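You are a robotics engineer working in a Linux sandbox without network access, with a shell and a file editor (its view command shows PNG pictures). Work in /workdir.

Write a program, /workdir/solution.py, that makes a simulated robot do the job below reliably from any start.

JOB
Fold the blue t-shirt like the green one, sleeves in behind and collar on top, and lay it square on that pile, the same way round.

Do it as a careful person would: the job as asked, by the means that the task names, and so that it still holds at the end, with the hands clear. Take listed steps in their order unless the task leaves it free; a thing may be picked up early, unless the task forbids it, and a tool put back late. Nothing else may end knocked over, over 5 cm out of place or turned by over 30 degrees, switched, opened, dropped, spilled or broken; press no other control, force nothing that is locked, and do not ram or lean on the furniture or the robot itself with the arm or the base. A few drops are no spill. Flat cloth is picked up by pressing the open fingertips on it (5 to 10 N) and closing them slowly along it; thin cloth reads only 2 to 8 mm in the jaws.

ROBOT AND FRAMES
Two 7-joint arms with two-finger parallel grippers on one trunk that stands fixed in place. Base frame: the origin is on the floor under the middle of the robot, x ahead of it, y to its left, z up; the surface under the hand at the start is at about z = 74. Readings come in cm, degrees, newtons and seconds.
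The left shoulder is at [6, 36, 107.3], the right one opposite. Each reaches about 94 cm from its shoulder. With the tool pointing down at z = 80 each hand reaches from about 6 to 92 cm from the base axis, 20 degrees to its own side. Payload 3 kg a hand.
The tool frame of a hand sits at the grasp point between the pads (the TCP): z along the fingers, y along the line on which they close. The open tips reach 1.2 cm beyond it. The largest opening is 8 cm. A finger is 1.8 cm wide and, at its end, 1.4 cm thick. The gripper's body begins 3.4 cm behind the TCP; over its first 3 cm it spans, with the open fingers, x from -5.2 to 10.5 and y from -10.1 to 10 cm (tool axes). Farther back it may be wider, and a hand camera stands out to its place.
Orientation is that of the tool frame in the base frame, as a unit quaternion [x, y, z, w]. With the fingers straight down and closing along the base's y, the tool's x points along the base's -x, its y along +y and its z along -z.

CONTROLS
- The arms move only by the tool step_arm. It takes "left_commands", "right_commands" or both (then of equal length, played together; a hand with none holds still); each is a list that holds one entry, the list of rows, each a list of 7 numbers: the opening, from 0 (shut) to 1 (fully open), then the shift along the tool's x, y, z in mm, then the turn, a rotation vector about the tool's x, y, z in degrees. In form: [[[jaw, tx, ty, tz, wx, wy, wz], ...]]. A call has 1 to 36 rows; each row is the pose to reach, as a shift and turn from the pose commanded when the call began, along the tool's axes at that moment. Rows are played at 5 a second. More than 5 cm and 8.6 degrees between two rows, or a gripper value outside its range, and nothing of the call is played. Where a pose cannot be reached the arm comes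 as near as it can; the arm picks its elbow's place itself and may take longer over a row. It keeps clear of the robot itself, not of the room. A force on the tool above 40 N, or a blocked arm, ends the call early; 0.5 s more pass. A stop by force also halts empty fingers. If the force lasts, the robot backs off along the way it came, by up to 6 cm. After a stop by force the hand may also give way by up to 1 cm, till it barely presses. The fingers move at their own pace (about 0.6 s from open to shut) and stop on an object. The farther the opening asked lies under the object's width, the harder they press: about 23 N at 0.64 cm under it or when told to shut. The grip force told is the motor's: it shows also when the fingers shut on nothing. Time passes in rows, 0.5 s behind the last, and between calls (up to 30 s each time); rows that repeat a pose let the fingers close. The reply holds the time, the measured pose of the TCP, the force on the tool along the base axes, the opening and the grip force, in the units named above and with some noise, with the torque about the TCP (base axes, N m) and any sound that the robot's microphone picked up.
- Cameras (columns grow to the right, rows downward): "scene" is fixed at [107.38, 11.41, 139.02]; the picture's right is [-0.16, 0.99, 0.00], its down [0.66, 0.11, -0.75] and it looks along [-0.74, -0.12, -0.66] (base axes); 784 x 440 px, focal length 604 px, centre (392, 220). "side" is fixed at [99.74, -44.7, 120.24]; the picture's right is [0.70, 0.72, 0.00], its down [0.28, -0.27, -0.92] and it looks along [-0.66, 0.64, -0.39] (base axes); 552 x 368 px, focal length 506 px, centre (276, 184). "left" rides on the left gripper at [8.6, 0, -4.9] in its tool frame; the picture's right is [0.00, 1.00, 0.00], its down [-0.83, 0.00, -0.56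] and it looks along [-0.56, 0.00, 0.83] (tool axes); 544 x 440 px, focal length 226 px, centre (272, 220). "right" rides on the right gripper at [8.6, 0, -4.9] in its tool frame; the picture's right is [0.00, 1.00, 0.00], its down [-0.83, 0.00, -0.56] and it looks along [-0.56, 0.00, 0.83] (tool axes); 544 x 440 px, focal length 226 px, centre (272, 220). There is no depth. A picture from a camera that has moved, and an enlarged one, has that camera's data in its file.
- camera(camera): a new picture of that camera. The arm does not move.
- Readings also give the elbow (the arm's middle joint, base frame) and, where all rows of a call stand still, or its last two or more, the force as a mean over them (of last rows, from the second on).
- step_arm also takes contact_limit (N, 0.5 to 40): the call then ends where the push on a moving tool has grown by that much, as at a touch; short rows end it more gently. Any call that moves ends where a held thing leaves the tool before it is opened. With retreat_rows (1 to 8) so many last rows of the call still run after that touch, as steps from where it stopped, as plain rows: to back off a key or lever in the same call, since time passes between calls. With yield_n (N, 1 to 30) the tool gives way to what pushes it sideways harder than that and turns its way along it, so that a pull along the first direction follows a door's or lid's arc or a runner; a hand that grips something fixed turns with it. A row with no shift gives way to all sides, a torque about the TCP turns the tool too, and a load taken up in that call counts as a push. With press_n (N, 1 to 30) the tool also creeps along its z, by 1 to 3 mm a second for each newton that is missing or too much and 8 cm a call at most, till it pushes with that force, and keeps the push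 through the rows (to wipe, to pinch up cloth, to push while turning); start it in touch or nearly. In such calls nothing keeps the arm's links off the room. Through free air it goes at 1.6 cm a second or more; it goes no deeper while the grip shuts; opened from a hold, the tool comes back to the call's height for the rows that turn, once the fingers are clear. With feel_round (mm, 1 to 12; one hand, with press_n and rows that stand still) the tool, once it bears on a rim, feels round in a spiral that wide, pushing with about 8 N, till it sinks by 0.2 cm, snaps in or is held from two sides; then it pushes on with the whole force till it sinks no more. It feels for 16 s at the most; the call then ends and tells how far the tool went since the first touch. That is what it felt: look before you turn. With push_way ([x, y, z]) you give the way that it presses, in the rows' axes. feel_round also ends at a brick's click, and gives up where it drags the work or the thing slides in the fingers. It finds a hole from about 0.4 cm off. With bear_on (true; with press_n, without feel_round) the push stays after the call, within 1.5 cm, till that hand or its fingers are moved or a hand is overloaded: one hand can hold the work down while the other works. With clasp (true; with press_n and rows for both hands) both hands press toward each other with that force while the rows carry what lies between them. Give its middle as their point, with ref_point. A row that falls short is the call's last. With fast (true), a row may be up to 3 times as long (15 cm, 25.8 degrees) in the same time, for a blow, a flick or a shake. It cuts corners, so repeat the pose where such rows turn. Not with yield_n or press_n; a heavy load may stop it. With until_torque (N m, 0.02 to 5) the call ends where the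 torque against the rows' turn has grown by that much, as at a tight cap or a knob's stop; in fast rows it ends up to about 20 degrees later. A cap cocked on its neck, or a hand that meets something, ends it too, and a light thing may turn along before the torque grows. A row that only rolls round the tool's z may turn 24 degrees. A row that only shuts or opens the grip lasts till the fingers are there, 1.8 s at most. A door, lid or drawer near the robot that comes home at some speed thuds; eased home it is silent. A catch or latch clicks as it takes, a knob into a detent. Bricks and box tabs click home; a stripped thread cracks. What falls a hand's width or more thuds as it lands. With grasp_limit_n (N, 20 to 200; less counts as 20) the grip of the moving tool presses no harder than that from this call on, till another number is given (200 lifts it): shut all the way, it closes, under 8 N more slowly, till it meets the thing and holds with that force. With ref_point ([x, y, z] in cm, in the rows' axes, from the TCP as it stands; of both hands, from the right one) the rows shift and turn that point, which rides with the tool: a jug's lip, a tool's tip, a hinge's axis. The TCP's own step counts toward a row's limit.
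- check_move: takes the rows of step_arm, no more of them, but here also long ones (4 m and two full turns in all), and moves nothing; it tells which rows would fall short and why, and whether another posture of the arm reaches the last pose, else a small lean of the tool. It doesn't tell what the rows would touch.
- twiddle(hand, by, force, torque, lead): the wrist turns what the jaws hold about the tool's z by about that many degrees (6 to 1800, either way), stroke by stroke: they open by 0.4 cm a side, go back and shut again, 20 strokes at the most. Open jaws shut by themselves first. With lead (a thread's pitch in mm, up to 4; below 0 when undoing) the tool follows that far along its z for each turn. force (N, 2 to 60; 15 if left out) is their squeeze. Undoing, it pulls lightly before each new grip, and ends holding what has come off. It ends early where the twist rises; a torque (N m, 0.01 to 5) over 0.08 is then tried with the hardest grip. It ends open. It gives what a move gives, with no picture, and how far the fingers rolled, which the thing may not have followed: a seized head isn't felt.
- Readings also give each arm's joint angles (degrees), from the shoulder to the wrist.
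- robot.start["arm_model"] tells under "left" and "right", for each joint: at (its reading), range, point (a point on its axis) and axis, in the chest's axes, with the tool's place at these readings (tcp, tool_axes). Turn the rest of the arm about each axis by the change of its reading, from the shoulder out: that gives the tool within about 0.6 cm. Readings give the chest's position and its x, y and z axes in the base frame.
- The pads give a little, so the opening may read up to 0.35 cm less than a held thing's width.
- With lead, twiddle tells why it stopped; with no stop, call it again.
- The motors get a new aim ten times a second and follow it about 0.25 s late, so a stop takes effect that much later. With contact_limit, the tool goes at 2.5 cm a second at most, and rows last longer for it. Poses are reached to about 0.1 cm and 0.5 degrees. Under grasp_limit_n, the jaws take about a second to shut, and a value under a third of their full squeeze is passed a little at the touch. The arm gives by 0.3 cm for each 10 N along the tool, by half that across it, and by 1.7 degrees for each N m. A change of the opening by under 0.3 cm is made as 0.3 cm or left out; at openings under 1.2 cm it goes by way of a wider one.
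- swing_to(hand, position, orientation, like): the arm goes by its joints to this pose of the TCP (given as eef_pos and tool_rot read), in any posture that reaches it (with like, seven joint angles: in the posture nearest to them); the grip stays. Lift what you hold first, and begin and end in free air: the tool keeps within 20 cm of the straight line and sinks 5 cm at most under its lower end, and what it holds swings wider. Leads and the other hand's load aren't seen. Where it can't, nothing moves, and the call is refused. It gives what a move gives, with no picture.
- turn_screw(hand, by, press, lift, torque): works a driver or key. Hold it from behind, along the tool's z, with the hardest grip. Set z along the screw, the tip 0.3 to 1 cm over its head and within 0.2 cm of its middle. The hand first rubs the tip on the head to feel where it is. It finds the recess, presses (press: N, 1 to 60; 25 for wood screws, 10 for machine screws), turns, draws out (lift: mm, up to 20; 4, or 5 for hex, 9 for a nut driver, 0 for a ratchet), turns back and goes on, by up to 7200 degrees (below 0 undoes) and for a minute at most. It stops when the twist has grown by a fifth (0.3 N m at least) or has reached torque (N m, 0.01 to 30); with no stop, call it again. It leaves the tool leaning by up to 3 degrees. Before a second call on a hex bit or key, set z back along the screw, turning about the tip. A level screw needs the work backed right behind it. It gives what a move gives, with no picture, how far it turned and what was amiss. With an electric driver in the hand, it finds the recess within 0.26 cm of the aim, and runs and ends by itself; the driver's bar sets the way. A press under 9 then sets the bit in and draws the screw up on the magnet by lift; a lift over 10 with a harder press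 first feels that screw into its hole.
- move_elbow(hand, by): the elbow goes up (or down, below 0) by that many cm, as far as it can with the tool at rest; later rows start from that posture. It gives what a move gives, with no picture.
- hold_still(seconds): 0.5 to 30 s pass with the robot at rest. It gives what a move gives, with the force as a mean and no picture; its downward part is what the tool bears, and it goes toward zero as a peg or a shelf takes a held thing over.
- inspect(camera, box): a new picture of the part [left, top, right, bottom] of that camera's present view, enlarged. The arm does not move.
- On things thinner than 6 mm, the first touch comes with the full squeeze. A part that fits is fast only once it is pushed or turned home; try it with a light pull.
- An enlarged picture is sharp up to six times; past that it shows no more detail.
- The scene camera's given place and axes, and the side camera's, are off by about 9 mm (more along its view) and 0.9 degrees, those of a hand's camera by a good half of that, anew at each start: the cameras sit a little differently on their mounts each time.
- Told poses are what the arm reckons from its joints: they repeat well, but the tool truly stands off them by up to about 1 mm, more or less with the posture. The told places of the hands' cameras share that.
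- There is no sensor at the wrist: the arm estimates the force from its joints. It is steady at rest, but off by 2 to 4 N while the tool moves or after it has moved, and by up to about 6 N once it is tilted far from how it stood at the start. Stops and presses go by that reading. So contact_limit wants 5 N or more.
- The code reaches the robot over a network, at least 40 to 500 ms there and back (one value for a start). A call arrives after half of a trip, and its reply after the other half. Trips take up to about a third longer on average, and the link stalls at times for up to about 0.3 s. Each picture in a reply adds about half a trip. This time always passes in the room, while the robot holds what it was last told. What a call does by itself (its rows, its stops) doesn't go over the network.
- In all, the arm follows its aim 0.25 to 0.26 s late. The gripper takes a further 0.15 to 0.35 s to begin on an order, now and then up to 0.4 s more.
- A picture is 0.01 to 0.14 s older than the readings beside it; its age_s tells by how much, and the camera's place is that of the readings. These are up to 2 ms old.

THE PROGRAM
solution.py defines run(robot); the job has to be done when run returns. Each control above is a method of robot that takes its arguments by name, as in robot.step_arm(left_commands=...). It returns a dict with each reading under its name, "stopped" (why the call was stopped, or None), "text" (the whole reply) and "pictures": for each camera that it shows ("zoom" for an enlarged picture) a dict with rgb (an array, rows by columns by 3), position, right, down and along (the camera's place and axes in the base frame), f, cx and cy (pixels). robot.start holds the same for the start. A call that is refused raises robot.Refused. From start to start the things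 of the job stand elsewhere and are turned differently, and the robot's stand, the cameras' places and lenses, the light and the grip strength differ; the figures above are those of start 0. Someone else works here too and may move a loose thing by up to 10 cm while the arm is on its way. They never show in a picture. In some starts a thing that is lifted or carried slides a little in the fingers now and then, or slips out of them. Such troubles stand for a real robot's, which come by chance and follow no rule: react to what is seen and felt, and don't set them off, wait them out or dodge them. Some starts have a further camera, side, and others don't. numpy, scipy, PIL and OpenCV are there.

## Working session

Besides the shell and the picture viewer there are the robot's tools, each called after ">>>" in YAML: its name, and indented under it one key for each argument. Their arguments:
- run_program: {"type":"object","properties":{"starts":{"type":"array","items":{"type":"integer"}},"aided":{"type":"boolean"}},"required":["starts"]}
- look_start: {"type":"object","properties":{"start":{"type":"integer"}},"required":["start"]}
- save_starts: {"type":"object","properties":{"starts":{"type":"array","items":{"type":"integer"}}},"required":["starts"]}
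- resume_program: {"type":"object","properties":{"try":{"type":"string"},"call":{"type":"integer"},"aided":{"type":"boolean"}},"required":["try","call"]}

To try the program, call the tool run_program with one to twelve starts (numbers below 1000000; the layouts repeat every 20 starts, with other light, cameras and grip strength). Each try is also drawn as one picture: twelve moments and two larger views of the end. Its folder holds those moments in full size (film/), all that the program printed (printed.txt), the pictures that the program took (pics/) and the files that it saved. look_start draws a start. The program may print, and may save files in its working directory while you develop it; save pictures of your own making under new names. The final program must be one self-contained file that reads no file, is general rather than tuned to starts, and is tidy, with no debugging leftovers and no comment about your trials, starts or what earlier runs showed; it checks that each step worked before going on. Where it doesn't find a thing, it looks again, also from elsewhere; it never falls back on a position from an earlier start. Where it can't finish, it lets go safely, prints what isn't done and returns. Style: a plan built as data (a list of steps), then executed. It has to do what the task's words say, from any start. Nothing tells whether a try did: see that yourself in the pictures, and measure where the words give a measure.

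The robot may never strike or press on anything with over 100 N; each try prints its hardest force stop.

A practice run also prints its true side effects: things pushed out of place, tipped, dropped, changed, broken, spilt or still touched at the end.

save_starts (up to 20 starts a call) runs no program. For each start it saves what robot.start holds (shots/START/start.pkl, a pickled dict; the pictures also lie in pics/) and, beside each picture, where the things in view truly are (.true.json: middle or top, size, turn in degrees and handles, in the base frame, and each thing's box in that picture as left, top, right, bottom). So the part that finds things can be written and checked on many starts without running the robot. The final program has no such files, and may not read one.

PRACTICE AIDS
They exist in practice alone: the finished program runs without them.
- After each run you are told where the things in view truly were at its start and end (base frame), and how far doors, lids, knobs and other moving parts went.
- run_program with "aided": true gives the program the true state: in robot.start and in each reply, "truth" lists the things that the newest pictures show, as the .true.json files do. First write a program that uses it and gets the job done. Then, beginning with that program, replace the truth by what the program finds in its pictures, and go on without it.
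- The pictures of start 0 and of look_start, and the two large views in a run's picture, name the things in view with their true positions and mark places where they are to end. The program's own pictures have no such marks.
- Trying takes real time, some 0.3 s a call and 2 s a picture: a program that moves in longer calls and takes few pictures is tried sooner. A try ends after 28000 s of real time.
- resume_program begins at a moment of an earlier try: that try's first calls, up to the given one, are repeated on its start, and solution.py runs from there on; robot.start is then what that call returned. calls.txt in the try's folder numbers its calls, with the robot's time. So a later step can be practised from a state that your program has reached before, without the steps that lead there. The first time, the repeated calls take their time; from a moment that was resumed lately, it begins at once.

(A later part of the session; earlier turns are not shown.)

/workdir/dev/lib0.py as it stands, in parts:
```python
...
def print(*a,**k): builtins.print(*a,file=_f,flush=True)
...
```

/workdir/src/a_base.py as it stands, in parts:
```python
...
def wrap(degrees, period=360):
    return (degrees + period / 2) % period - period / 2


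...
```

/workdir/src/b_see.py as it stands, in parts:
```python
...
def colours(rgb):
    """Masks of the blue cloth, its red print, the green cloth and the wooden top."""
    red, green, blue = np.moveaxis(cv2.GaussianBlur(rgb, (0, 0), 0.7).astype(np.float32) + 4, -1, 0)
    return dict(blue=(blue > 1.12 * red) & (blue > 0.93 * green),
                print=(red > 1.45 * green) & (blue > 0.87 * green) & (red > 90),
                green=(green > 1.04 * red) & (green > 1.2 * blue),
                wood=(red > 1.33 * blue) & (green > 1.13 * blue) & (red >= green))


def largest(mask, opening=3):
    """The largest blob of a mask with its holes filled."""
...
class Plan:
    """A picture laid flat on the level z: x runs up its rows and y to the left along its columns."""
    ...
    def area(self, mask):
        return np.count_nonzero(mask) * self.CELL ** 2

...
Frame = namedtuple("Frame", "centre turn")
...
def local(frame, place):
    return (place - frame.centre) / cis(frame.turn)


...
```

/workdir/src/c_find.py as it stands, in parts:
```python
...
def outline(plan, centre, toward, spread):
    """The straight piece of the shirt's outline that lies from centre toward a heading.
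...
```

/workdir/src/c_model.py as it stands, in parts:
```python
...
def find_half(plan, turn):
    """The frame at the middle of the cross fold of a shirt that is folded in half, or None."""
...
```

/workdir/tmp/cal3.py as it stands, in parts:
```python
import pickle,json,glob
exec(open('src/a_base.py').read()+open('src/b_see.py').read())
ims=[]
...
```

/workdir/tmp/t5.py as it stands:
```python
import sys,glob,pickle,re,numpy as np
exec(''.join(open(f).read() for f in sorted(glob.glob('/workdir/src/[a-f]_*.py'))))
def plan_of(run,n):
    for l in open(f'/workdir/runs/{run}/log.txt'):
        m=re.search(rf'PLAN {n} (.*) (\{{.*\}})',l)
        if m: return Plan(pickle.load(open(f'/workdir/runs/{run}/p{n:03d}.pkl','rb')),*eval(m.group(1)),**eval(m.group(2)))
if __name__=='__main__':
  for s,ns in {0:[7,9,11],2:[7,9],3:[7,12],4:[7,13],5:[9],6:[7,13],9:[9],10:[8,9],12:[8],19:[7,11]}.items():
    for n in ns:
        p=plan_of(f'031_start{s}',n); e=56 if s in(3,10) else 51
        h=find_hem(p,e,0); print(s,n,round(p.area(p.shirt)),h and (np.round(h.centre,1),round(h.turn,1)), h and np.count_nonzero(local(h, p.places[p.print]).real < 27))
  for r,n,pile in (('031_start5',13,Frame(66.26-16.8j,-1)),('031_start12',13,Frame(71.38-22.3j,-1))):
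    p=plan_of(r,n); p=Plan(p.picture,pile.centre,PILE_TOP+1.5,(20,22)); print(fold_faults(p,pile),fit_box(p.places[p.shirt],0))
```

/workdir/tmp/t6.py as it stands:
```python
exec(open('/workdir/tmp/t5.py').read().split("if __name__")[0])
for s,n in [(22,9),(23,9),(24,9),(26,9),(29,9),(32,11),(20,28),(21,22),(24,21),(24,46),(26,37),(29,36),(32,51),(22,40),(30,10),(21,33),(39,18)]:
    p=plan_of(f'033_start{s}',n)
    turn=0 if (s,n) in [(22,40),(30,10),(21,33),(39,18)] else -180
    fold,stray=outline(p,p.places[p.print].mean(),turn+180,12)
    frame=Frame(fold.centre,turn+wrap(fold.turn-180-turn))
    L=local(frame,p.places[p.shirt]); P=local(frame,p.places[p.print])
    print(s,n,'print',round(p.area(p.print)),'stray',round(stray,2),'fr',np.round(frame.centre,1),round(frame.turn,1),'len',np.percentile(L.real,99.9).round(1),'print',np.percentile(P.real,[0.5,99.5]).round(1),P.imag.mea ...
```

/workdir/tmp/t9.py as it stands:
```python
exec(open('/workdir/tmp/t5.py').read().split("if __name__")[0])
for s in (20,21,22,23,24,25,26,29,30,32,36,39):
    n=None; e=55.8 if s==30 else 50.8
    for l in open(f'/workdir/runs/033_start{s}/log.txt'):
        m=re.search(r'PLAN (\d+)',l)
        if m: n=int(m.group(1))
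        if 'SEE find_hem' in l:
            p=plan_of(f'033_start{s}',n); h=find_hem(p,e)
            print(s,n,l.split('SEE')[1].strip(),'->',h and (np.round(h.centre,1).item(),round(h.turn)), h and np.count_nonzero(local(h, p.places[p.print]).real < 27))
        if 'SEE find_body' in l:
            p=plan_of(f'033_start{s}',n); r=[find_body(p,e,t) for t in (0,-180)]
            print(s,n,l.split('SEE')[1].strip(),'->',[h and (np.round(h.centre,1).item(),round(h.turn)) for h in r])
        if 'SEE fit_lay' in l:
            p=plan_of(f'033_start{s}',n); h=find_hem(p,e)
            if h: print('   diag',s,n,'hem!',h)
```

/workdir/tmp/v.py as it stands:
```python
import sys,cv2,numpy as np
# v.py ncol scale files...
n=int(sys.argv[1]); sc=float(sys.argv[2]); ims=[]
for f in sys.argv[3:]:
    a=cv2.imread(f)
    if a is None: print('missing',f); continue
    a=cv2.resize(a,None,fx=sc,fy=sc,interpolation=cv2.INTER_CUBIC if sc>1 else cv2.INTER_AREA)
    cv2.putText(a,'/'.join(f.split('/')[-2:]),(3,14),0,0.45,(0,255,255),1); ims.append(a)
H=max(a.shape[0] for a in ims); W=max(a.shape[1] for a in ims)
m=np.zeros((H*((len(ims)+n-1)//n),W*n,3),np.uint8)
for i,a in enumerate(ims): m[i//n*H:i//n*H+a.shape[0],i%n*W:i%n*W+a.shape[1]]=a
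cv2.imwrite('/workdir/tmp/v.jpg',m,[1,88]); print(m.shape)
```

```bash
cd /workdir; cat > tmp/mock.py <<'E'
import sys,glob,pickle,re,numpy as np,os
from scipy.spatial.transform import Rotation as R
src=sys.argv[1] if len(sys.argv)>1 else '/workdir/solution.py'
os.makedirs('/tmp/mockrun',exist_ok=True); os.chdir('/tmp/mockrun')
def make(seq,runname,short=False):
    G={'__name__':'sol'}; exec(open(src).read(),G)
    pic=lambda n: pickle.load(open(f'/workdir/runs/{runname}/p{n:03d}.pkl','rb'))
    class Robot:
        class Refused(Exception): pass
        def __init__(s):
            s.s=dict(clock=0,stopped=None,text='')
            for h,y in (('left',24),('right',-20)):
                s.s.update({h+'_eef_pos':[58,y,106],h+'_tool_rot':[0,1,0,0],h+'_gripper_width':8.0,h+'_force':[0,0,0],h+'_joint angles':[0]*7})
            s.start=dict(s.s,pictures={'left':pic(1),'right':pic(2)})
        def step_arm(s,**a):
            for h in ('left','right'):
                if h+'_commands' in a:
                    rows=np.array(a[h+'_commands'][0]); assert 1<=len(rows)<=36 and (rows[:,0]>=0).all() and (rows[:,0]<=1).all(),rows
                    d=np.diff(np.r_[np.zeros((1,7)),rows],axis=0); assert np.linalg.norm(d[:,1:4],axis=1).max()<=50
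                    r=R.from_quat(s.s[h+'_tool_rot']); row=rows[-1]
                    s.s[h+'_eef_pos']=(np.array(s.s[h+'_eef_pos'])+r.apply(row[1:4]/10)).tolist()
                    s.s[h+'_tool_rot']=(r*R.from_rotvec(row[4:],degrees=True)).as_quat().tolist()
                    s.s[h+'_gripper_width']=8*row[0] if row[0]>0 else (s.s[h+'_gripper_width'] if s.s[h+'_gripper_width']<1 else np.random.choice([0.0,0.4,0.54,0.54,0.54,0.7]))
            s.s['clock']+=2; return dict(s.s)
        def swing_to(s,hand,position,orientation,like):
            s.s[hand+'_eef_pos']=position; s.s[hand+'_tool_rot']=orientation; return dict(s.s)
        def check_move(s,**a): return dict(text='ok')
        def _p(s):
            f=sys._getframe(); names=[]
            while f: names.append(f.f_code.co_name); f=f.f_back
            for k in seq:
                if k in names:
                    v=seq[k]; n=v.pop(0) if len(v)>1 else v[0]; return pic(n)
            raise KeyError(names)
        def camera(s,camera): return dict(pictures={camera:s._p()})
        def inspect(s,camera,box): return dict(pictures={'zoom':s._p()})
    G['mount_error']=lambda v:(np.zeros(3),0.0)
    G['run'](Robot())
    if os.path.exists('log.txt'): print(''.join(l for l in open('log.txt') if re.search('STEP|FAILED|SEE (retreat|shows|fold)|Trace|Error|File|END',l)))
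np.random.seed(int(sys.argv[2]) if len(sys.argv)>2 else 0)
make(dict(locate_pile=[19,21],clear_pile=[11],survey=[1,2],shows_print=[8],see_corners=[6,15],see_hem=[7,16],see_body=[8,17],see_both=[20],see_half=[18],see_neat=[22],see_home=[23],take_single_corner=[13],draw_out=[4,5],see_shirt=[3]),'033_start39')
make(dict(locate_pile=[52,54],clear_pile=[13],survey=[1,2],shows_print=[50],see_corners=[48],see_hem=[49],see_body=[50],see_both=[53],see_half=[51],see_neat=[53],see_home=[53],take_single_corner=[45],draw_out=[4,7],see_shirt=[3]),'033_start32')
E
cat src/[a-f]_*.py dev/hook.py > solution.py; timeout 550 python tmp/mock.py /workdir/solution.py 2>&1 | cut -c1-170 | head -90
```

```text
Not done: bring the pile within reach of both hands (the shirt is not folded in half neatly).
[    0] STEP look over the table
[    0] STEP draw the shirt out by two opposite corners
[    1] STEP lay it out by its shoulders
[    1] STEP lay it out by its hem with the print up
[    1] SEE shows_print False
[    1] FAILED see_body<run<run the shirt does not lie flat with its print up
[    2] SEE retreat 2
[    2] STEP lay it out by its shoulders
[    2] STEP lay it out by its hem with the print up
[    2] STEP fold it in half
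[    2] STEP bring the pile within reach of both hands
[    2] FAILED see_half<see_both<run the shirt is not folded in half neatly
[    2] SEE retreat 5
[    2] STEP bring the pile within reach of both hands
[    2] FAILED see_half<see_both<run the shirt is not folded in half neatly
[    2] SEE retreat 1
[    2] STEP draw the shirt out by two opposite corners
[    3] STEP lay it out by its shoulders
[    3] STEP lay it out by its hem with the print up
[    3] STEP fold it in half
[    3] STEP bring the pile within reach of both hands
[    3] FAILED see_half<see_both<run the shirt is not folded in half neatly
[    3] SEE retreat 5
[    3] STEP bring the pile within reach of both hands
[    3] FAILED see_half<see_both<run the shirt is not folded in half neatly
[    3] SEE retreat 1
[    3] STEP draw the shirt out by two opposite corners
[    4] STEP lay it out by its shoulders
[    4] STEP lay it out by its hem with the print up
[    4] STEP fold it in half
[    4] STEP bring the pile within reach of both hands
[    4] FAILED see_half<see_both<run the shirt is not folded in half neatly
[    4] SEE retreat 5
[    4] STEP bring the pile within reach of both hands
[    4] FAILED see_half<see_both<run the shirt is not folded in half neatly
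[    5] SEE retreat 1
[    5] STEP draw the shirt out by two opposite corners
[    5] STEP lay it out by its shoulders
[    5] STEP lay it out by its hem with the print up
[    5] STEP fold it in half
[    5] STEP bring the pile within reach of both hands
[    5] FAILED see_half<see_both<run the shirt is not folded in half neatly
[    5] SEE retreat 5
[    5] STEP bring the pile within reach of both hands
[    5] FAILED see_half<see_both<run the shirt is not folded in half neatly
[    6] SEE retreat 1
[    6] STEP draw the shirt out by two opposite corners
[    6] STEP lay it out by its shoulders
[    6] STEP lay it out by its hem with the print up
[    6] STEP fold it in half
[    6] STEP bring the pile within reach of both hands
[    6] FAILED see_half<see_both<run the shirt is not folded in half neatly
[    6] SEE retreat 5
[    6] STEP bring the pile within reach of both hands
[    7] FAILED see_half<see_both<run the shirt is not folded in half neatly
[    7] SEE retreat 1
[    7] STEP draw the shirt out by two opposite corners
[    7] STEP lay it out by its shoulders
[    7] STEP lay it out by its hem with the print up
[    7] STEP fold it in half
[    7] STEP bring the pile within reach of both hands
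[    8] FAILED see_half<see_both<run the shirt is not folded in half neatly
[    8] SEE retreat 5
[    8] STEP bring the pile within reach of both hands
[    8] FAILED see_half<see_both<run the shirt is not folded in half neatly
[    8] SEE retreat 1
[    8] STEP draw the shirt out by two opposite corners
[    8] STEP lay it out by its shoulders
[    8] STEP lay it out by its hem with the print up
[    9] STEP fold it in half
[    9] STEP bring the pile within reach of both hands
[    9] FAILED see_half<see_both<run the shirt is not folded in half neatly
[    9] SEE retreat 5
[    9] STEP bring the pile within reach of both hands
[    9] FAILED see_half<see_both<run the shirt is not folded in half neatly
[    9] SEE retreat 1
[    9] STEP draw the shirt out by two opposite corners
[    9] STEP lay it out by its shoulders
[    9] STEP lay it out by its hem with the print up
[   10] STEP fold it in half
[   10] STEP bring the pile within reach of both hands
[   10] FAILED see_half<see_both<run the shirt is not folded in half neatly
[   10] SEE retreat 5
[   10] STEP bring the pile within reach of both hands
[   10] FAILED see_half<see_both<run the shirt is not folded in half neatly
[   10] END

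Not done: lay the shirt on the pile with the sleeves behind (the shirt does not lie neatly on the pile: its front does not show).
[    0] STEP look over the table
```

```bash
cd /workdir; grep -E "PIC p0(1[5-9]|2)|PLAN (1[5-9]|2[0-9]) " runs/033_start39/log.txt | cut -c1-140;  grep -E "PIC p05|PLAN 5[0-9] " runs/033_start32/log.txt | cut -c1-140; grep -E "STEP|FAILED|SEE (retreat|shows|fold)|Trace|Error|File|END" /tmp/mockrun/log.txt | head -24
```

```text
[ 2263] PIC p015 look<locate_shirt<see_shirt
[ 2263] PLAN 15 ((69.4+0j), 74.3, (26, 40)) {}
[ 2437] PIC p016 look<locate_shirt<see_shirt
[ 2437] PLAN 16 ((69.4+0j), 74.3, (26, 40)) {}
[ 2607] PIC p017 look<locate_shirt<see_shirt
[ 2607] PLAN 17 ((69.4+0j), 74.3, (26, 40)) {}
[ 2780] PIC p018 look<see_half<run
[ 2780] PLAN 18 ((64.9+4.086193169431382j), 74.7, (22, 30)) {}
[ 2784] PIC p019 look<locate_pile<fetch_pile
[ 2784] PLAN 19 ((68.67832862653025-44.63193426252409j), 78.0, (24, 26)) {}
[ 2815] PIC p020 look<see_half<see_both
[ 2816] PLAN 20 ((62.561440677966104+4.23132028807545j), 74.7, (22, 30)) {}
[ 2818] PIC p021 look<locate_pile<see_both
[ 2818] PLAN 21 ((67.38590543512626-26.889327943524645j), 78.0, (24, 26)) {}
[ 3107] PIC p022 look<see_neat<run
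[ 3107] PLAN 22 ((70.37810294133935-27.66819388745992j), 79.7, (20, 22)) {}
[ 3182] PIC p023 look<see_home<run
[ 3182] PLAN 23 ((68.9585129437691-44.63367944539443j), 79.7, (24, 26)) {}
[ 5508] PIC p050 look<locate_shirt<see_shirt
[ 5508] PLAN 50 ((70+3.537889230677031j), 74.3, (26, 40)) {}
[ 5669] PIC p051 look<see_half<run
[ 5669] PLAN 51 ((71.5+8.134677981635704j), 74.7, (22, 30)) {}
[ 5673] PIC p052 look<locate_pile<fetch_pile
[ 5673] PLAN 52 ((69.15225133265206-35.222764521127594j), 78.0, (24, 26)) {}
[ 5690] PIC p053 look<see_half<see_both
[ 5690] PLAN 53 ((72.98839054939249+7.707069566493994j), 74.7, (22, 30)) {}
[ 5694] PIC p054 look<locate_pile<see_both
[ 5694] PLAN 54 ((72.57858093213561-23.72601485784166j), 78.0, (24, 26)) {}
[    0] STEP look over the table
[    0] STEP draw the shirt out by two opposite corners
[    1] STEP lay it out by its shoulders
[    1] STEP lay it out by its hem with the print up
[    2] SEE shows_print True
[    2] STEP fold it in half
[    2] STEP bring the pile within reach of both hands
[    2] STEP lay the shirt on the pile with the sleeves behind
[    2] SEE fold_faults ['its front does not show']
[    2] FAILED see_neat<run<run the shirt does not lie neatly on the pile: its front does not show
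[    2] SEE retreat 6
[    2] STEP lay the shirt on the pile with the sleeves behind
[    2] SEE fold_faults ['its front does not show']
[    2] FAILED see_neat<run<run the shirt does not lie neatly on the pile: its front does not show
[    2] SEE retreat 1
[    2] STEP draw the shirt out by two opposite corners
[    3] STEP lay it out by its shoulders
[    3] STEP lay it out by its hem with the print up
[    3] SEE shows_print True
[    3] STEP fold it in half
[    3] STEP bring the pile within reach of both hands
[    3] STEP lay the shirt on the pile with the sleeves behind
[    3] SEE fold_faults ['its front does not show']
[    3] FAILED see_neat<run<run the shirt does not lie neatly on the pile: its front does not show
```

```bash
cd /workdir; cat > tmp/t10.py <<'E'
exec(open('/workdir/tmp/t5.py').read().split("if __name__")[0])
pic=pickle.load(open('/workdir/runs/033_start39/p020.pkl','rb'))
for c in (62.56+4.23j,62.7+4.2j,62.4+4.0j):
    p=Plan(pic,c,74.7,(22,30))
    fold,stray=outline(p,p.places[p.print].mean(),180,12); frame=Frame(fold.centre,wrap(fold.turn-180))
    L=local(frame,p.places[p.shirt]); print(p.area(p.print),stray,frame,np.percentile(L.real,99.9),find_half(p,0))
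im=p.rgb.copy(); m=np.dstack([p.masks['print']*255,p.shirt*128,p.masks['blue']*255]).astype(np.uint8)
cv2.imwrite('/workdir/tmp/a.png',np.hstack([im,m])[:,:,::-1])
E
python tmp/t10.py; python tmp/v.py 1 2.5 tmp/a.png
```

```text
42.720000000000006 0.20000000000000018 Frame(centre=np.complex128(50.9789138576779+4.246104868913862j), turn=np.float64(0.0)) 25.181086142322094 None
43.040000000000006 0.20000000000000018 Frame(centre=np.complex128(51.19312267657992+4.238289962825281j), turn=np.float64(0.0)) 25.10687732342008 None
42.60000000000001 0.20000000000000018 Frame(centre=np.complex128(51.08262910798122+4.240563380281689j), turn=np.float64(0.0)) 25.117370892018783 None
(550, 1500, 3)
```

View /workdir/tmp/v.jpg

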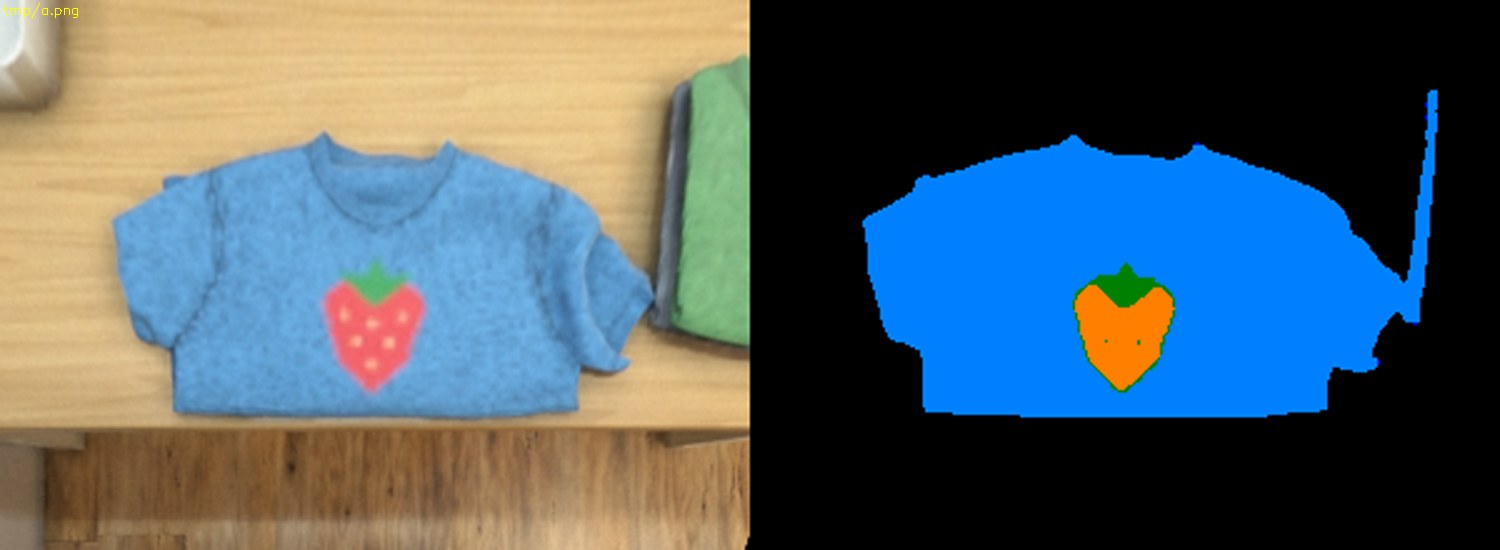

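```bash
cd /workdir; cat > tmp/t11.py <<'E'
exec(open('/workdir/tmp/t5.py').read().split("if __name__")[0])
import os
for run in sorted(glob.glob('/workdir/runs/03[13]_start*')):
    log=open(run+'/log.txt').read()
    ns=[int(n) for n in re.findall(r'PLAN (\d+) .*\(26, 40\)',log)][:7]
    S=[];Gy=[]
    for n in ns:
        try: p=plan_of(os.path.basename(run),n)
        except Exception as e: continue
        r,g,b=np.moveaxis(cv2.GaussianBlur(p.rgb,(0,0),0.7).astype(np.float32)+4,-1,0)
        inner=ndimage.binary_erosion(p.shirt,iterations=4)&~ndimage.binary_dilation(p.masks['print']|p.masks['green'],iterations=5)
        grey=p.masks['blue']&~ndimage.binary_dilation(p.shirt,iterations=4)&ndimage.binary_dilation(largest(p.masks['green'],5),iterations=15)
        grey=ndimage.binary_opening(grey,np.ones((3,3)))
        S.append(np.c_[(b/r)[inner],(g/r)[inner]]); Gy.append(np.c_[(b/r)[grey],(g/r)[grey]])
    if not S: continue
    S=np.concatenate(S);Gy=np.concatenate(Gy)
    print(os.path.basename(run),'shirt',np.percentile(S,[0.1,1,50],axis=0).round(2).T.tolist(),'grey',len(Gy),len(Gy) and np.percentile(Gy,[50,99],axis=0).round(2).T.tolist())
E
python tmp/t11.py
```

```text
031_start0 shirt [[1.57, 1.65, 1.85], [1.34, 1.38, 1.51]] grey 0 0
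031_start1 shirt [[1.47, 1.56, 1.82], [1.27, 1.32, 1.48]] grey 0 0
031_start10 shirt [[1.55, 1.67, 1.88], [1.32, 1.38, 1.51]] grey 0 0
031_start12 shirt [[1.6, 1.72, 1.91], [1.34, 1.41, 1.52]] grey 0 0
031_start16 shirt [[1.61, 1.7, 1.94], [1.34, 1.4, 1.54]] grey 0 0
031_start19 shirt [[1.59, 1.72, 1.93], [1.32, 1.39, 1.52]] grey 0 0
031_start2 shirt [[1.76, 1.96, 2.17], [1.37, 1.48, 1.6]] grey 5302 [[1.2, 1.24], [1.09, 1.25]]
031_start3 shirt [[1.55, 1.67, 1.86], [1.3, 1.36, 1.48]] grey 0 0
031_start4 shirt [[1.7, 1.81, 1.96], [1.34, 1.39, 1.49]] grey 0 0
031_start5 shirt [[1.66, 1.76, 2.02], [1.34, 1.4, 1.56]] grey 0 0
031_start6 shirt [[1.58, 1.71, 1.89], [1.33, 1.39, 1.51]] grey 0 0
031_start9 shirt [[1.64, 1.76, 1.92], [1.33, 1.39, 1.5]] grey 0 0
033_start20 shirt [[1.49, 1.59, 1.78], [1.27, 1.33, 1.45]] grey 0 0
033_start21 shirt [[1.56, 1.69, 1.97], [1.3, 1.36, 1.52]] grey 0 0
033_start22 shirt [[1.69, 1.83, 2.01], [1.38, 1.45, 1.56]] grey 2461 [[1.14, 1.17], [1.08, 1.2]]
033_start23 shirt [[1.83, 1.97, 2.17], [1.42, 1.49, 1.61]] grey 5129 [[1.2, 1.25], [1.1, 1.26]]
033_start24 shirt [[1.65, 1.77, 1.91], [1.36, 1.43, 1.53]] grey 0 0
033_start25 shirt [[1.46, 1.69, 1.93], [1.27, 1.36, 1.5]] grey 0 0
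033_start26 shirt [[1.6, 1.73, 1.88], [1.34, 1.41, 1.5]] grey 0 0
033_start29 shirt [[1.84, 1.97, 2.13], [1.47, 1.54, 1.65]] grey 2416 [[1.14, 1.16], [1.1, 1.18]]
033_start30 shirt [[1.47, 1.61, 1.85], [1.27, 1.34, 1.48]] grey 0 0
033_start32 shirt [[1.91, 2.05, 2.21], [1.43, 1.5, 1.59]] grey 4536 [[1.24, 1.28], [1.1, 1.29]]
033_start36 shirt [[1.61, 1.76, 1.98], [1.32, 1.4, 1.52]] grey 1413 [[1.14, 1.17], [1.06, 1.13]]
033_start39 shirt [[1.74, 1.92, 2.07], [1.4, 1.51, 1.6]] grey 3277 [[1.16, 1.21], [1.1, 1.21]]
```

```bash
cd /workdir; python - <<'E'
def sub(f,a,b):
    s=open(f).read(); assert s.count(a)==1,(f,a,s.count(a)); open(f,'w').write(s.replace(a,b))
sub('src/b_see.py','''    return dict(blue=(blue > 1.12 * red) & (blue > 0.93 * green),''','''    return dict(blue=(blue > 1.12 * red) & (blue > 0.93 * green) & ndimage.binary_dilation(blue > 1.4 * red, iterations=2),''')
sub('src/b_see.py','''    """Masks of the blue cloth, its red print, the green cloth and the wooden top."""''','''    """Masks of the blue cloth, its red print and the green cloth."""''')
sub('src/b_see.py','''                green=(green > 1.04 * red) & (green > 1.2 * blue),
                wood=(red > 1.33 * blue) & (green > 1.13 * blue) & (red >= green))''','''                green=(green > 1.04 * red) & (green > 1.2 * blue))''')
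E
grep -n '"wood"' src/*.py; python tmp/t10.py; cat src/[a-f]_*.py dev/hook.py > solution.py; timeout 550 python tmp/mock.py /workdir/solution.py 2>&1 | cut -c1-170 | head -24; python tmp/t9.py | grep -c "None None\|\[None, None\]"; python tmp/t6.py | cut -c1-100
```

```text
42.720000000000006 0.20000000000000018 Frame(centre=np.complex128(50.9789138576779+4.246104868913862j), turn=np.float64(0.0)) 21.981086142322106 Frame(centre=np.complex128(50.9789138576779+4.246104868913862j), turn=np.float64(0.0))
43.040000000000006 0.20000000000000018 Frame(centre=np.complex128(51.19312267657992+4.238289962825281j), turn=np.float64(0.0)) 21.906877323420076 Frame(centre=np.complex128(51.19312267657992+4.238289962825281j), turn=np.float64(0.0))
42.60000000000001 0.20000000000000018 Frame(centre=np.complex128(51.08262910798122+4.240563380281689j), turn=np.float64(0.0)) 21.91737089201878 Frame(centre=np.complex128(51.08262910798122+4.240563380281689j), turn=np.float64(0.0))
[    0] STEP look over the table
[    0] STEP draw the shirt out by two opposite corners
[    1] STEP lay it out by its shoulders
[    1] STEP lay it out by its hem with the print up
[    2] SEE shows_print False
[    2] FAILED see_body<run<run the shirt does not lie flat with its print up
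[    2] SEE retreat 2
[    2] STEP lay it out by its shoulders
[    2] STEP lay it out by its hem with the print up
[    3] STEP fold it in half
[    3] STEP bring the pile within reach of both hands
[    3] STEP lay the shirt on the pile with the sleeves behind
[    3] SEE fold_faults []
[    3] STEP put the pile back
[    3] END

Not done: lay the shirt on the pile with the sleeves behind (the shirt does not lie neatly on the pile: its front does not show).
[    0] STEP look over the table
[    0] STEP draw the shirt out by two opposite corners
[    1] STEP lay it out by its shoulders
[    1] STEP lay it out by its hem with the print up
[    1] SEE shows_print True
[    1] STEP fold it in half
[    1] STEP bring the pile within reach of both hands
35
22 9 print 45 stray 0.2 fr (78.6+6.3j) -180.0 len 21.1 print [0.7 9.3] -0.0
23 9 print 45 stray 0.32 fr (83.3+8.6j) -180.0 len 20.8 print [0.9 9.2] 0.0
24 9 print 43 stray 0.2 fr (77.9+6.2j) -180.0 len 21.0 print [0.6 9. ] 0.0
26 9 print 45 stray 0.32 fr (77.3+6.9j) -180.0 len 20.8 print [0.8 9.4] -0.0
29 9 print 45 stray 0.33 fr (76.2+9.9j) -181.3 len 22.5 print [0.9 9.5] 0.1
32 11 print 46 stray 0.24 fr (78.3+8.5j) -180.8 len 20.8 print [0.8 9.2] 0.1
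20 28 print 44 stray 0.2 fr (77.7+6.6j) -180.0 len 20.6 print [0.6 9.2] -0.0
21 22 print 45 stray 0.4 fr (78.3+8.4j) -180.0 len 21.0 print [0.8 9.2] 0.0
24 21 print 44 stray 0.2 fr (78+7.1j) -180.0 len 20.7 print [0.5 9.1] 0.0
24 46 print 44 stray 0.26 fr (78.3+8.3j) -180.9 len 20.6 print [1.1 9.6] 0.1
26 37 print 44 stray 0.2 fr (77+6.4j) -180.0 len 20.9 print [0.5 8.9] -0.0
29 36 print 44 stray 0.2 fr (74.7+10.8j) -180.0 len 19.8 print [0.6 8.6] -0.0
32 51 print 46 stray 0.41 fr (78.5+8j) -178.7 len 21.3 print [1.4 9.8] -0.1
22 40 print 42 stray 0.18 fr (52.8+6.1j) -0.2 len 21.5 print [1.1 9.4] 0.0
30 10 print 41 stray 0.2 fr (57+9.7j) 0.0 len 21.7 print [1.9 9.9] -0.0
21 33 print 43 stray 0.16 fr (52.1+8.8j) -0.7 len 21.5 print [ 1.8 10. ] 0.1
39 18 print 43 stray 0.0 fr (51.2+4.2j) 0.0 len 21.9 print [ 2.3 10.3] -0.0
```

>>> run_program:
  starts: [40,43,45,47,48,50,53,54,55,56,57,58]

```text
start 40: the program ran to its end; ended at 669 s after 276 calls; force stops 0; side effects: none; picture: runs/034_start40/film.png
truly, at the start (base frame, cm): blue t-shirt middle [68.2, 2.8, 76.6], its own corners (two of the hem, then the upper outer ends) [[70.1, 2.5, 74.1], [65.6, 7.5, 74.1], [62.8, 10.6, 74.5], [76.1, -3.1, 74.1]], the middle of its top edge [65.9, 14.1, 74.1], 24% lying open; folded green t-shirt middle [67.4, -36.9, 77.1], turned -96.0 degrees; folded grey t-shirt middle [68.4, -37.2, 75.0], turned -99.0 degrees
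truly, at the end (base frame, cm): blue t-shirt middle [66.6, -37.8, 79.4], its own corners (two of the hem, then the upper outer ends) [[76.9, -37.5, 78.3], [75.2, -41.5, 79.0], [69.4, -33.0, 79.1], [68.5, -39.8, 78.4]], the middle of its top edge [77.5, -40.3, 78.9], 27% lying open; folded green t-shirt middle [67.7, -37.1, 77.1], turned -98.0 degrees; folded grey t-shirt middle [68.5, -37.7, 75.0], turned -99.0 degrees

start 43: the program ran to its end; ended at 313 s after 123 calls; force stops 0; side effects: none; picture: runs/034_start43/film.png
truly, at the start (base frame, cm): blue t-shirt middle [69.4, 1.4, 76.6], its own corners (two of the hem, then the upper outer ends) [[71.2, 0.8, 74.1], [67.5, 6.4, 74.1], [65.1, 9.8, 74.5], [76.4, -5.6, 74.1]], the middle of its top edge [68.7, 12.8, 74.1], 24% lying open; folded green t-shirt middle [73.4, -36.4, 77.1], turned -82.0 degrees; folded grey t-shirt middle [74.6, -35.4, 75.0], turned -85.0 degrees
truly, at the end (base frame, cm): blue t-shirt middle [73.2, -37.1, 79.3], its own corners (two of the hem, then the upper outer ends) [[82.3, -34.7, 78.3], [83.5, -38.9, 79.1], [74.2, -31.2, 79.5], [74.9, -39.1, 78.2]], the middle of its top edge [84.3, -37.9, 78.9], 27% lying open; folded green t-shirt middle [73.8, -36.4, 77.1], turned -86.0 degrees; folded grey t-shirt middle [74.9, -35.8, 75.0], turned -87.0 degrees

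start 45: the program ran to its end; ended at 317 s after 124 calls; force stops 0; side effects: none; picture: runs/034_start45/film.png
truly, at the start (base frame, cm): blue t-shirt middle [68.2, 16.9, 76.6], its own corners (two of the hem, then the upper outer ends) [[70.1, 16.7, 74.1], [65.3, 21.4, 74.1], [62.3, 24.4, 74.5], [76.5, 11.5, 74.1]], the middle of its top edge [65.2, 28.0, 74.1], 24% lying open; folded green t-shirt middle [66.4, -16.7, 77.1], turned -92.0 degrees; folded grey t-shirt middle [67.4, -16.6, 75.0], turned -94.0 degrees; wooden peg middle [90.0, -22.5, 74.8], turned -10.0 degrees; tub middle [85.0, 50.5, 76.5], turned -90.0 degrees
truly, at the end (base frame, cm): blue t-shirt middle [65.2, -17.0, 79.6], its own corners (two of the hem, then the upper outer ends) [[73.3, -17.6, 79.1], [75.7, -19.6, 78.3], [67.7, -12.6, 80.1], [63.2, -18.1, 78.2]], the middle of its top edge [76.1, -17.3, 78.9], 27% lying open; folded green t-shirt middle [66.4, -16.7, 77.1], turned -92.0 degrees

start 47: the program ran to its end; ended at 324 s after 117 calls; force stops 0; side effects: none; picture: runs/034_start47/film.png
truly, at the start (base frame, cm): blue t-shirt middle [69.2, -3.6, 76.6], its own corners (two of the hem, then the upper outer ends) [[70.9, -4.5, 74.1], [68.2, 1.7, 74.1], [66.5, 5.5, 74.5], [74.9, -11.7, 74.1]], the middle of its top edge [70.6, 7.8, 74.1], 24% lying open; folded green t-shirt middle [69.6, -36.1, 77.1], turned -82.0 degrees; folded grey t-shirt middle [70.7, -35.0, 75.0], turned -84.0 degrees; wooden peg middle [90.0, -32.5, 74.8], turned -10.0 degrees
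truly, at the end (base frame, cm): blue t-shirt middle [69.1, -37.1, 79.6], its own corners (two of the hem, then the upper outer ends) [[79.2, -35.2, 78.4], [77.1, -39.0, 78.3], [70.6, -32.4, 80.5], [71.2, -37.5, 78.2]], the middle of its top edge [79.6, -35.9, 79.6], 26% lying open; folded green t-shirt middle [69.4, -36.2, 77.1], turned -83.0 degrees; folded grey t-shirt middle [70.5, -35.3, 75.0], turned -84.0 degrees

start 48: the program ran to its end; ended at 422 s after 166 calls; force stops 0; side effects: none; picture: runs/034_start48/film.png
truly, at the start (base frame, cm): blue t-shirt middle [67.8, -9.3, 76.6], its own corners (two of the hem, then the upper outer ends) [[69.7, -9.7, 74.1], [65.6, -4.4, 74.1], [62.9, -1.2, 74.5], [75.4, -15.7, 74.1]], the middle of its top edge [66.3, 2.1, 74.1], 24% lying open; folded green t-shirt middle [71.3, -30.7, 77.1], turned -101.0 degrees; folded grey t-shirt middle [72.2, -30.9, 75.0], turned -104.0 degrees; tub middle [85.0, 35.5, 76.5], turned -90.0 degrees
truly, at the end (base frame, cm): blue t-shirt middle [71.0, -30.8, 79.5], its own corners (two of the hem, then the upper outer ends) [[79.3, -33.8, 78.3], [81.0, -37.2, 78.9], [74.9, -27.6, 79.2], [70.2, -30.9, 78.2]], the middle of its top edge [81.5, -32.2, 79.7], 27% lying open; folded green t-shirt middle [71.3, -30.5, 77.1], turned -102.0 degrees; folded grey t-shirt middle [72.2, -30.9, 75.0], turned -103.0 degrees

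start 50: the program ran to its end; ended at 1183 s after 424 calls; force stops 0; side effects: wh tee is still touched; picture: runs/034_start50/film.png
truly, at the start (base frame, cm): blue t-shirt middle [76.2, -3.7, 76.6], its own corners (two of the hem, then the upper outer ends) [[77.7, -4.8, 74.1], [76.0, 1.6, 74.1], [74.8, 5.7, 74.5], [80.5, -12.6, 74.1]], the middle of its top edge [79.2, 7.4, 74.1], 24% lying open; folded green t-shirt middle [73.4, -30.9, 77.1], turned -86.0 degrees; folded grey t-shirt middle [74.6, -30.3, 75.0], turned -89.0 degrees; wooden peg middle [95.0, -32.5, 74.8], turned -10.0 degrees
truly, at the end (base frame, cm): blue t-shirt middle [68.8, 16.8, 75.2], its own corners (two of the hem, then the upper outer ends) [[56.2, 24.7, 74.2], [69.7, 33.5, 76.1], [67.8, 7.0, 77.7], [72.5, -0.9, 74.2]], the middle of its top edge [66.0, 5.1, 74.1], 41% lying open; folded grey t-shirt middle [74.6, -30.3, 75.0], turned -89.0 degrees; folded green t-shirt middle [73.5, -30.6, 77.1], turned -88.0 degrees; wooden peg middle [95.0, -32.5, 74.8], turned -10.0 degrees; tub middle [90.0, 40.5, 76.5], turned -90.0 degrees

start 53: the program ran to its end; ended at 564 s after 207 calls; force stops 0; side effects: none; picture: runs/034_start53/film.png
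truly, at the start (base frame, cm): blue t-shirt middle [66.5, 6.5, 76.6], its own corners (two of the hem, then the upper outer ends) [[68.3, 5.9, 74.1], [64.6, 11.5, 74.1], [62.2, 14.9, 74.5], [73.5, -0.5, 74.1]], the middle of its top edge [65.9, 17.9, 74.1], 24% lying open; folded green t-shirt middle [70.1, -36.2, 77.1], turned -102.0 degrees; folded grey t-shirt middle [71.1, -36.3, 75.0], turned -104.0 degrees; wooden peg middle [90.0, -32.5, 74.8], turned -10.0 degrees
truly, at the end (base frame, cm): blue t-shirt middle [69.5, -37.1, 79.5], its own corners (two of the hem, then the upper outer ends) [[79.0, -38.6, 78.3], [79.1, -41.6, 79.1], [73.2, -33.4, 79.9], [69.8, -39.2, 78.3]], the middle of its top edge [80.3, -37.7, 79.8], 26% lying open; folded green t-shirt middle [70.1, -36.3, 77.1], turned -102.0 degrees; folded grey t-shirt middle [71.0, -36.7, 75.0], turned -103.0 degrees

start 54: the program ran to its end; ended at 299 s after 119 calls; force stops 0; side effects: none; picture: runs/034_start54/film.png
truly, at the start (base frame, cm): blue t-shirt middle [67.0, -0.8, 76.6], its own corners (two of the hem, then the upper outer ends) [[68.7, -1.7, 74.1], [65.8, 4.4, 74.1], [64.0, 8.2, 74.5], [72.8, -8.8, 74.1]], the middle of its top edge [68.0, 10.6, 74.1], 24% lying open; folded green t-shirt middle [70.8, -34.8, 77.1], turned -91.0 degrees; folded grey t-shirt middle [71.8, -34.6, 75.0], turned -94.0 degrees
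truly, at the end (base frame, cm): blue t-shirt middle [69.7, -35.0, 79.4], its own corners (two of the hem, then the upper outer ends) [[79.5, -34.5, 78.3], [80.7, -38.4, 78.6], [72.8, -29.8, 79.1], [68.4, -36.7, 78.3]], the middle of its top edge [80.2, -35.7, 79.4], 27% lying open; folded green t-shirt middle [70.9, -34.6, 77.1], turned -93.0 degrees; folded grey t-shirt middle [71.8, -34.7, 75.0], turned -94.0 degrees

start 55: the program ran to its end; ended at 475 s after 190 calls; force stops 0; side effects: none; picture: runs/034_start55/film.png
truly, at the start (base frame, cm): blue t-shirt middle [72.9, -0.2, 76.6], its own corners (two of the hem, then the upper outer ends) [[74.6, -1.1, 74.1], [72.2, 5.1, 74.1], [70.6, 9.0, 74.5], [78.2, -8.5, 74.1]], the middle of its top edge [74.8, 11.2, 74.1], 24% lying open; folded green t-shirt middle [72.8, -34.4, 77.1], turned -90.0 degrees; folded grey t-shirt middle [73.8, -34.1, 75.0], turned -93.0 degrees; tub middle [90.0, 45.5, 76.5], turned -90.0 degrees
truly, at the end (base frame, cm): blue t-shirt middle [72.9, -34.2, 79.5], its own corners (two of the hem, then the upper outer ends) [[82.7, -34.9, 78.3], [79.9, -36.3, 79.8], [73.9, -30.8, 79.1], [73.1, -35.2, 78.2]], the middle of its top edge [83.7, -34.5, 79.6], 26% lying open; folded green t-shirt middle [73.0, -34.1, 77.1], turned -90.0 degrees; folded grey t-shirt middle [74.0, -34.0, 75.0], turned -92.0 degrees

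start 56: the program ran to its end; ended at 314 s after 128 calls; force stops 0; side effects: none; picture: runs/034_start56/film.png
truly, at the start (base frame, cm): blue t-shirt middle [67.0, -19.3, 76.6], its own corners (two of the hem, then the upper outer ends) [[68.9, -19.2, 74.1], [63.6, -15.2, 74.1], [60.2, -12.7, 74.5], [75.9, -23.6, 74.1]], the middle of its top edge [62.6, -8.7, 74.1], 24% lying open; tub middle [85.0, 25.5, 76.5], turned -90.0 degrees; folded green t-shirt middle [69.9, -43.5, 77.1], turned -80.0 degrees
truly, at the end (base frame, cm): blue t-shirt middle [69.4, -44.7, 79.5], its own corners (two of the hem, then the upper outer ends) [[79.2, -41.9, 78.3], [77.2, -48.0, 78.4], [72.2, -41.5, 79.8], [70.2, -45.2, 78.2]], the middle of its top edge [79.2, -43.2, 80.2], 27% lying open; folded green t-shirt middle [69.8, -43.7, 77.1], turned -83.0 degrees; folded grey t-shirt middle [70.9, -42.8, 75.0], turned -84.0 degrees

start 57: the program ran to its end; ended at 259 s after 111 calls; force stops 0; side effects: none; picture: runs/034_start57/film.png
truly, at the start (base frame, cm): blue t-shirt middle [65.6, 18.1, 76.6], its own corners (two of the hem, then the upper outer ends) [[67.4, 17.4, 74.1], [64.1, 23.2, 74.1], [61.9, 26.8, 74.5], [72.1, 10.7, 74.1]], the middle of its top edge [65.7, 29.6, 74.1], 24% lying open; folded green t-shirt middle [65.8, -22.6, 77.1], turned -93.0 degrees; folded grey t-shirt middle [66.8, -22.6, 75.0], turned -95.0 degrees; wooden peg middle [90.0, -17.5, 74.8], turned -10.0 degrees
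truly, at the end (base frame, cm): blue t-shirt middle [65.4, -23.2, 79.6], its own corners (two of the hem, then the upper outer ends) [[74.1, -23.8, 78.3], [74.9, -25.9, 78.3], [67.0, -17.7, 79.3], [67.3, -24.3, 78.2]], the middle of its top edge [76.8, -25.1, 78.6], 26% lying open; folded green t-shirt middle [65.8, -22.6, 77.1], turned -93.0 degrees; folded grey t-shirt middle [66.8, -22.6, 75.0], turned -95.0 degrees

start 58: the program ran to its end; ended at 827 s after 306 calls; force stops 0; side effects: none; picture: runs/034_start58/film.png
truly, at the start (base frame, cm): blue t-shirt middle [66.2, -0.6, 76.6], its own corners (two of the hem, then the upper outer ends) [[67.7, -1.7, 74.1], [66.2, 4.8, 74.1], [65.2, 8.9, 74.5], [70.3, -9.6, 74.1]], the middle of its top edge [69.6, 10.4, 74.1], 24% lying open; folded green t-shirt middle [68.8, -36.2, 77.1], turned -75.0 degrees; folded grey t-shirt middle [69.7, -35.0, 75.0], turned -78.0 degrees; tub middle [85.0, 35.5, 76.5], turned -90.0 degrees
truly, at the end (base frame, cm): blue t-shirt middle [68.3, -36.5, 79.5], its own corners (two of the hem, then the upper outer ends) [[77.2, -34.0, 78.3], [75.7, -38.3, 79.3], [70.0, -30.5, 79.1], [71.1, -38.1, 78.2]], the middle of its top edge [79.5, -34.5, 78.5], 27% lying open; folded green t-shirt middle [68.6, -36.2, 77.1], turned -77.0 degrees; folded grey t-shirt middle [69.6, -35.2, 75.0], turned -78.0 degrees
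```

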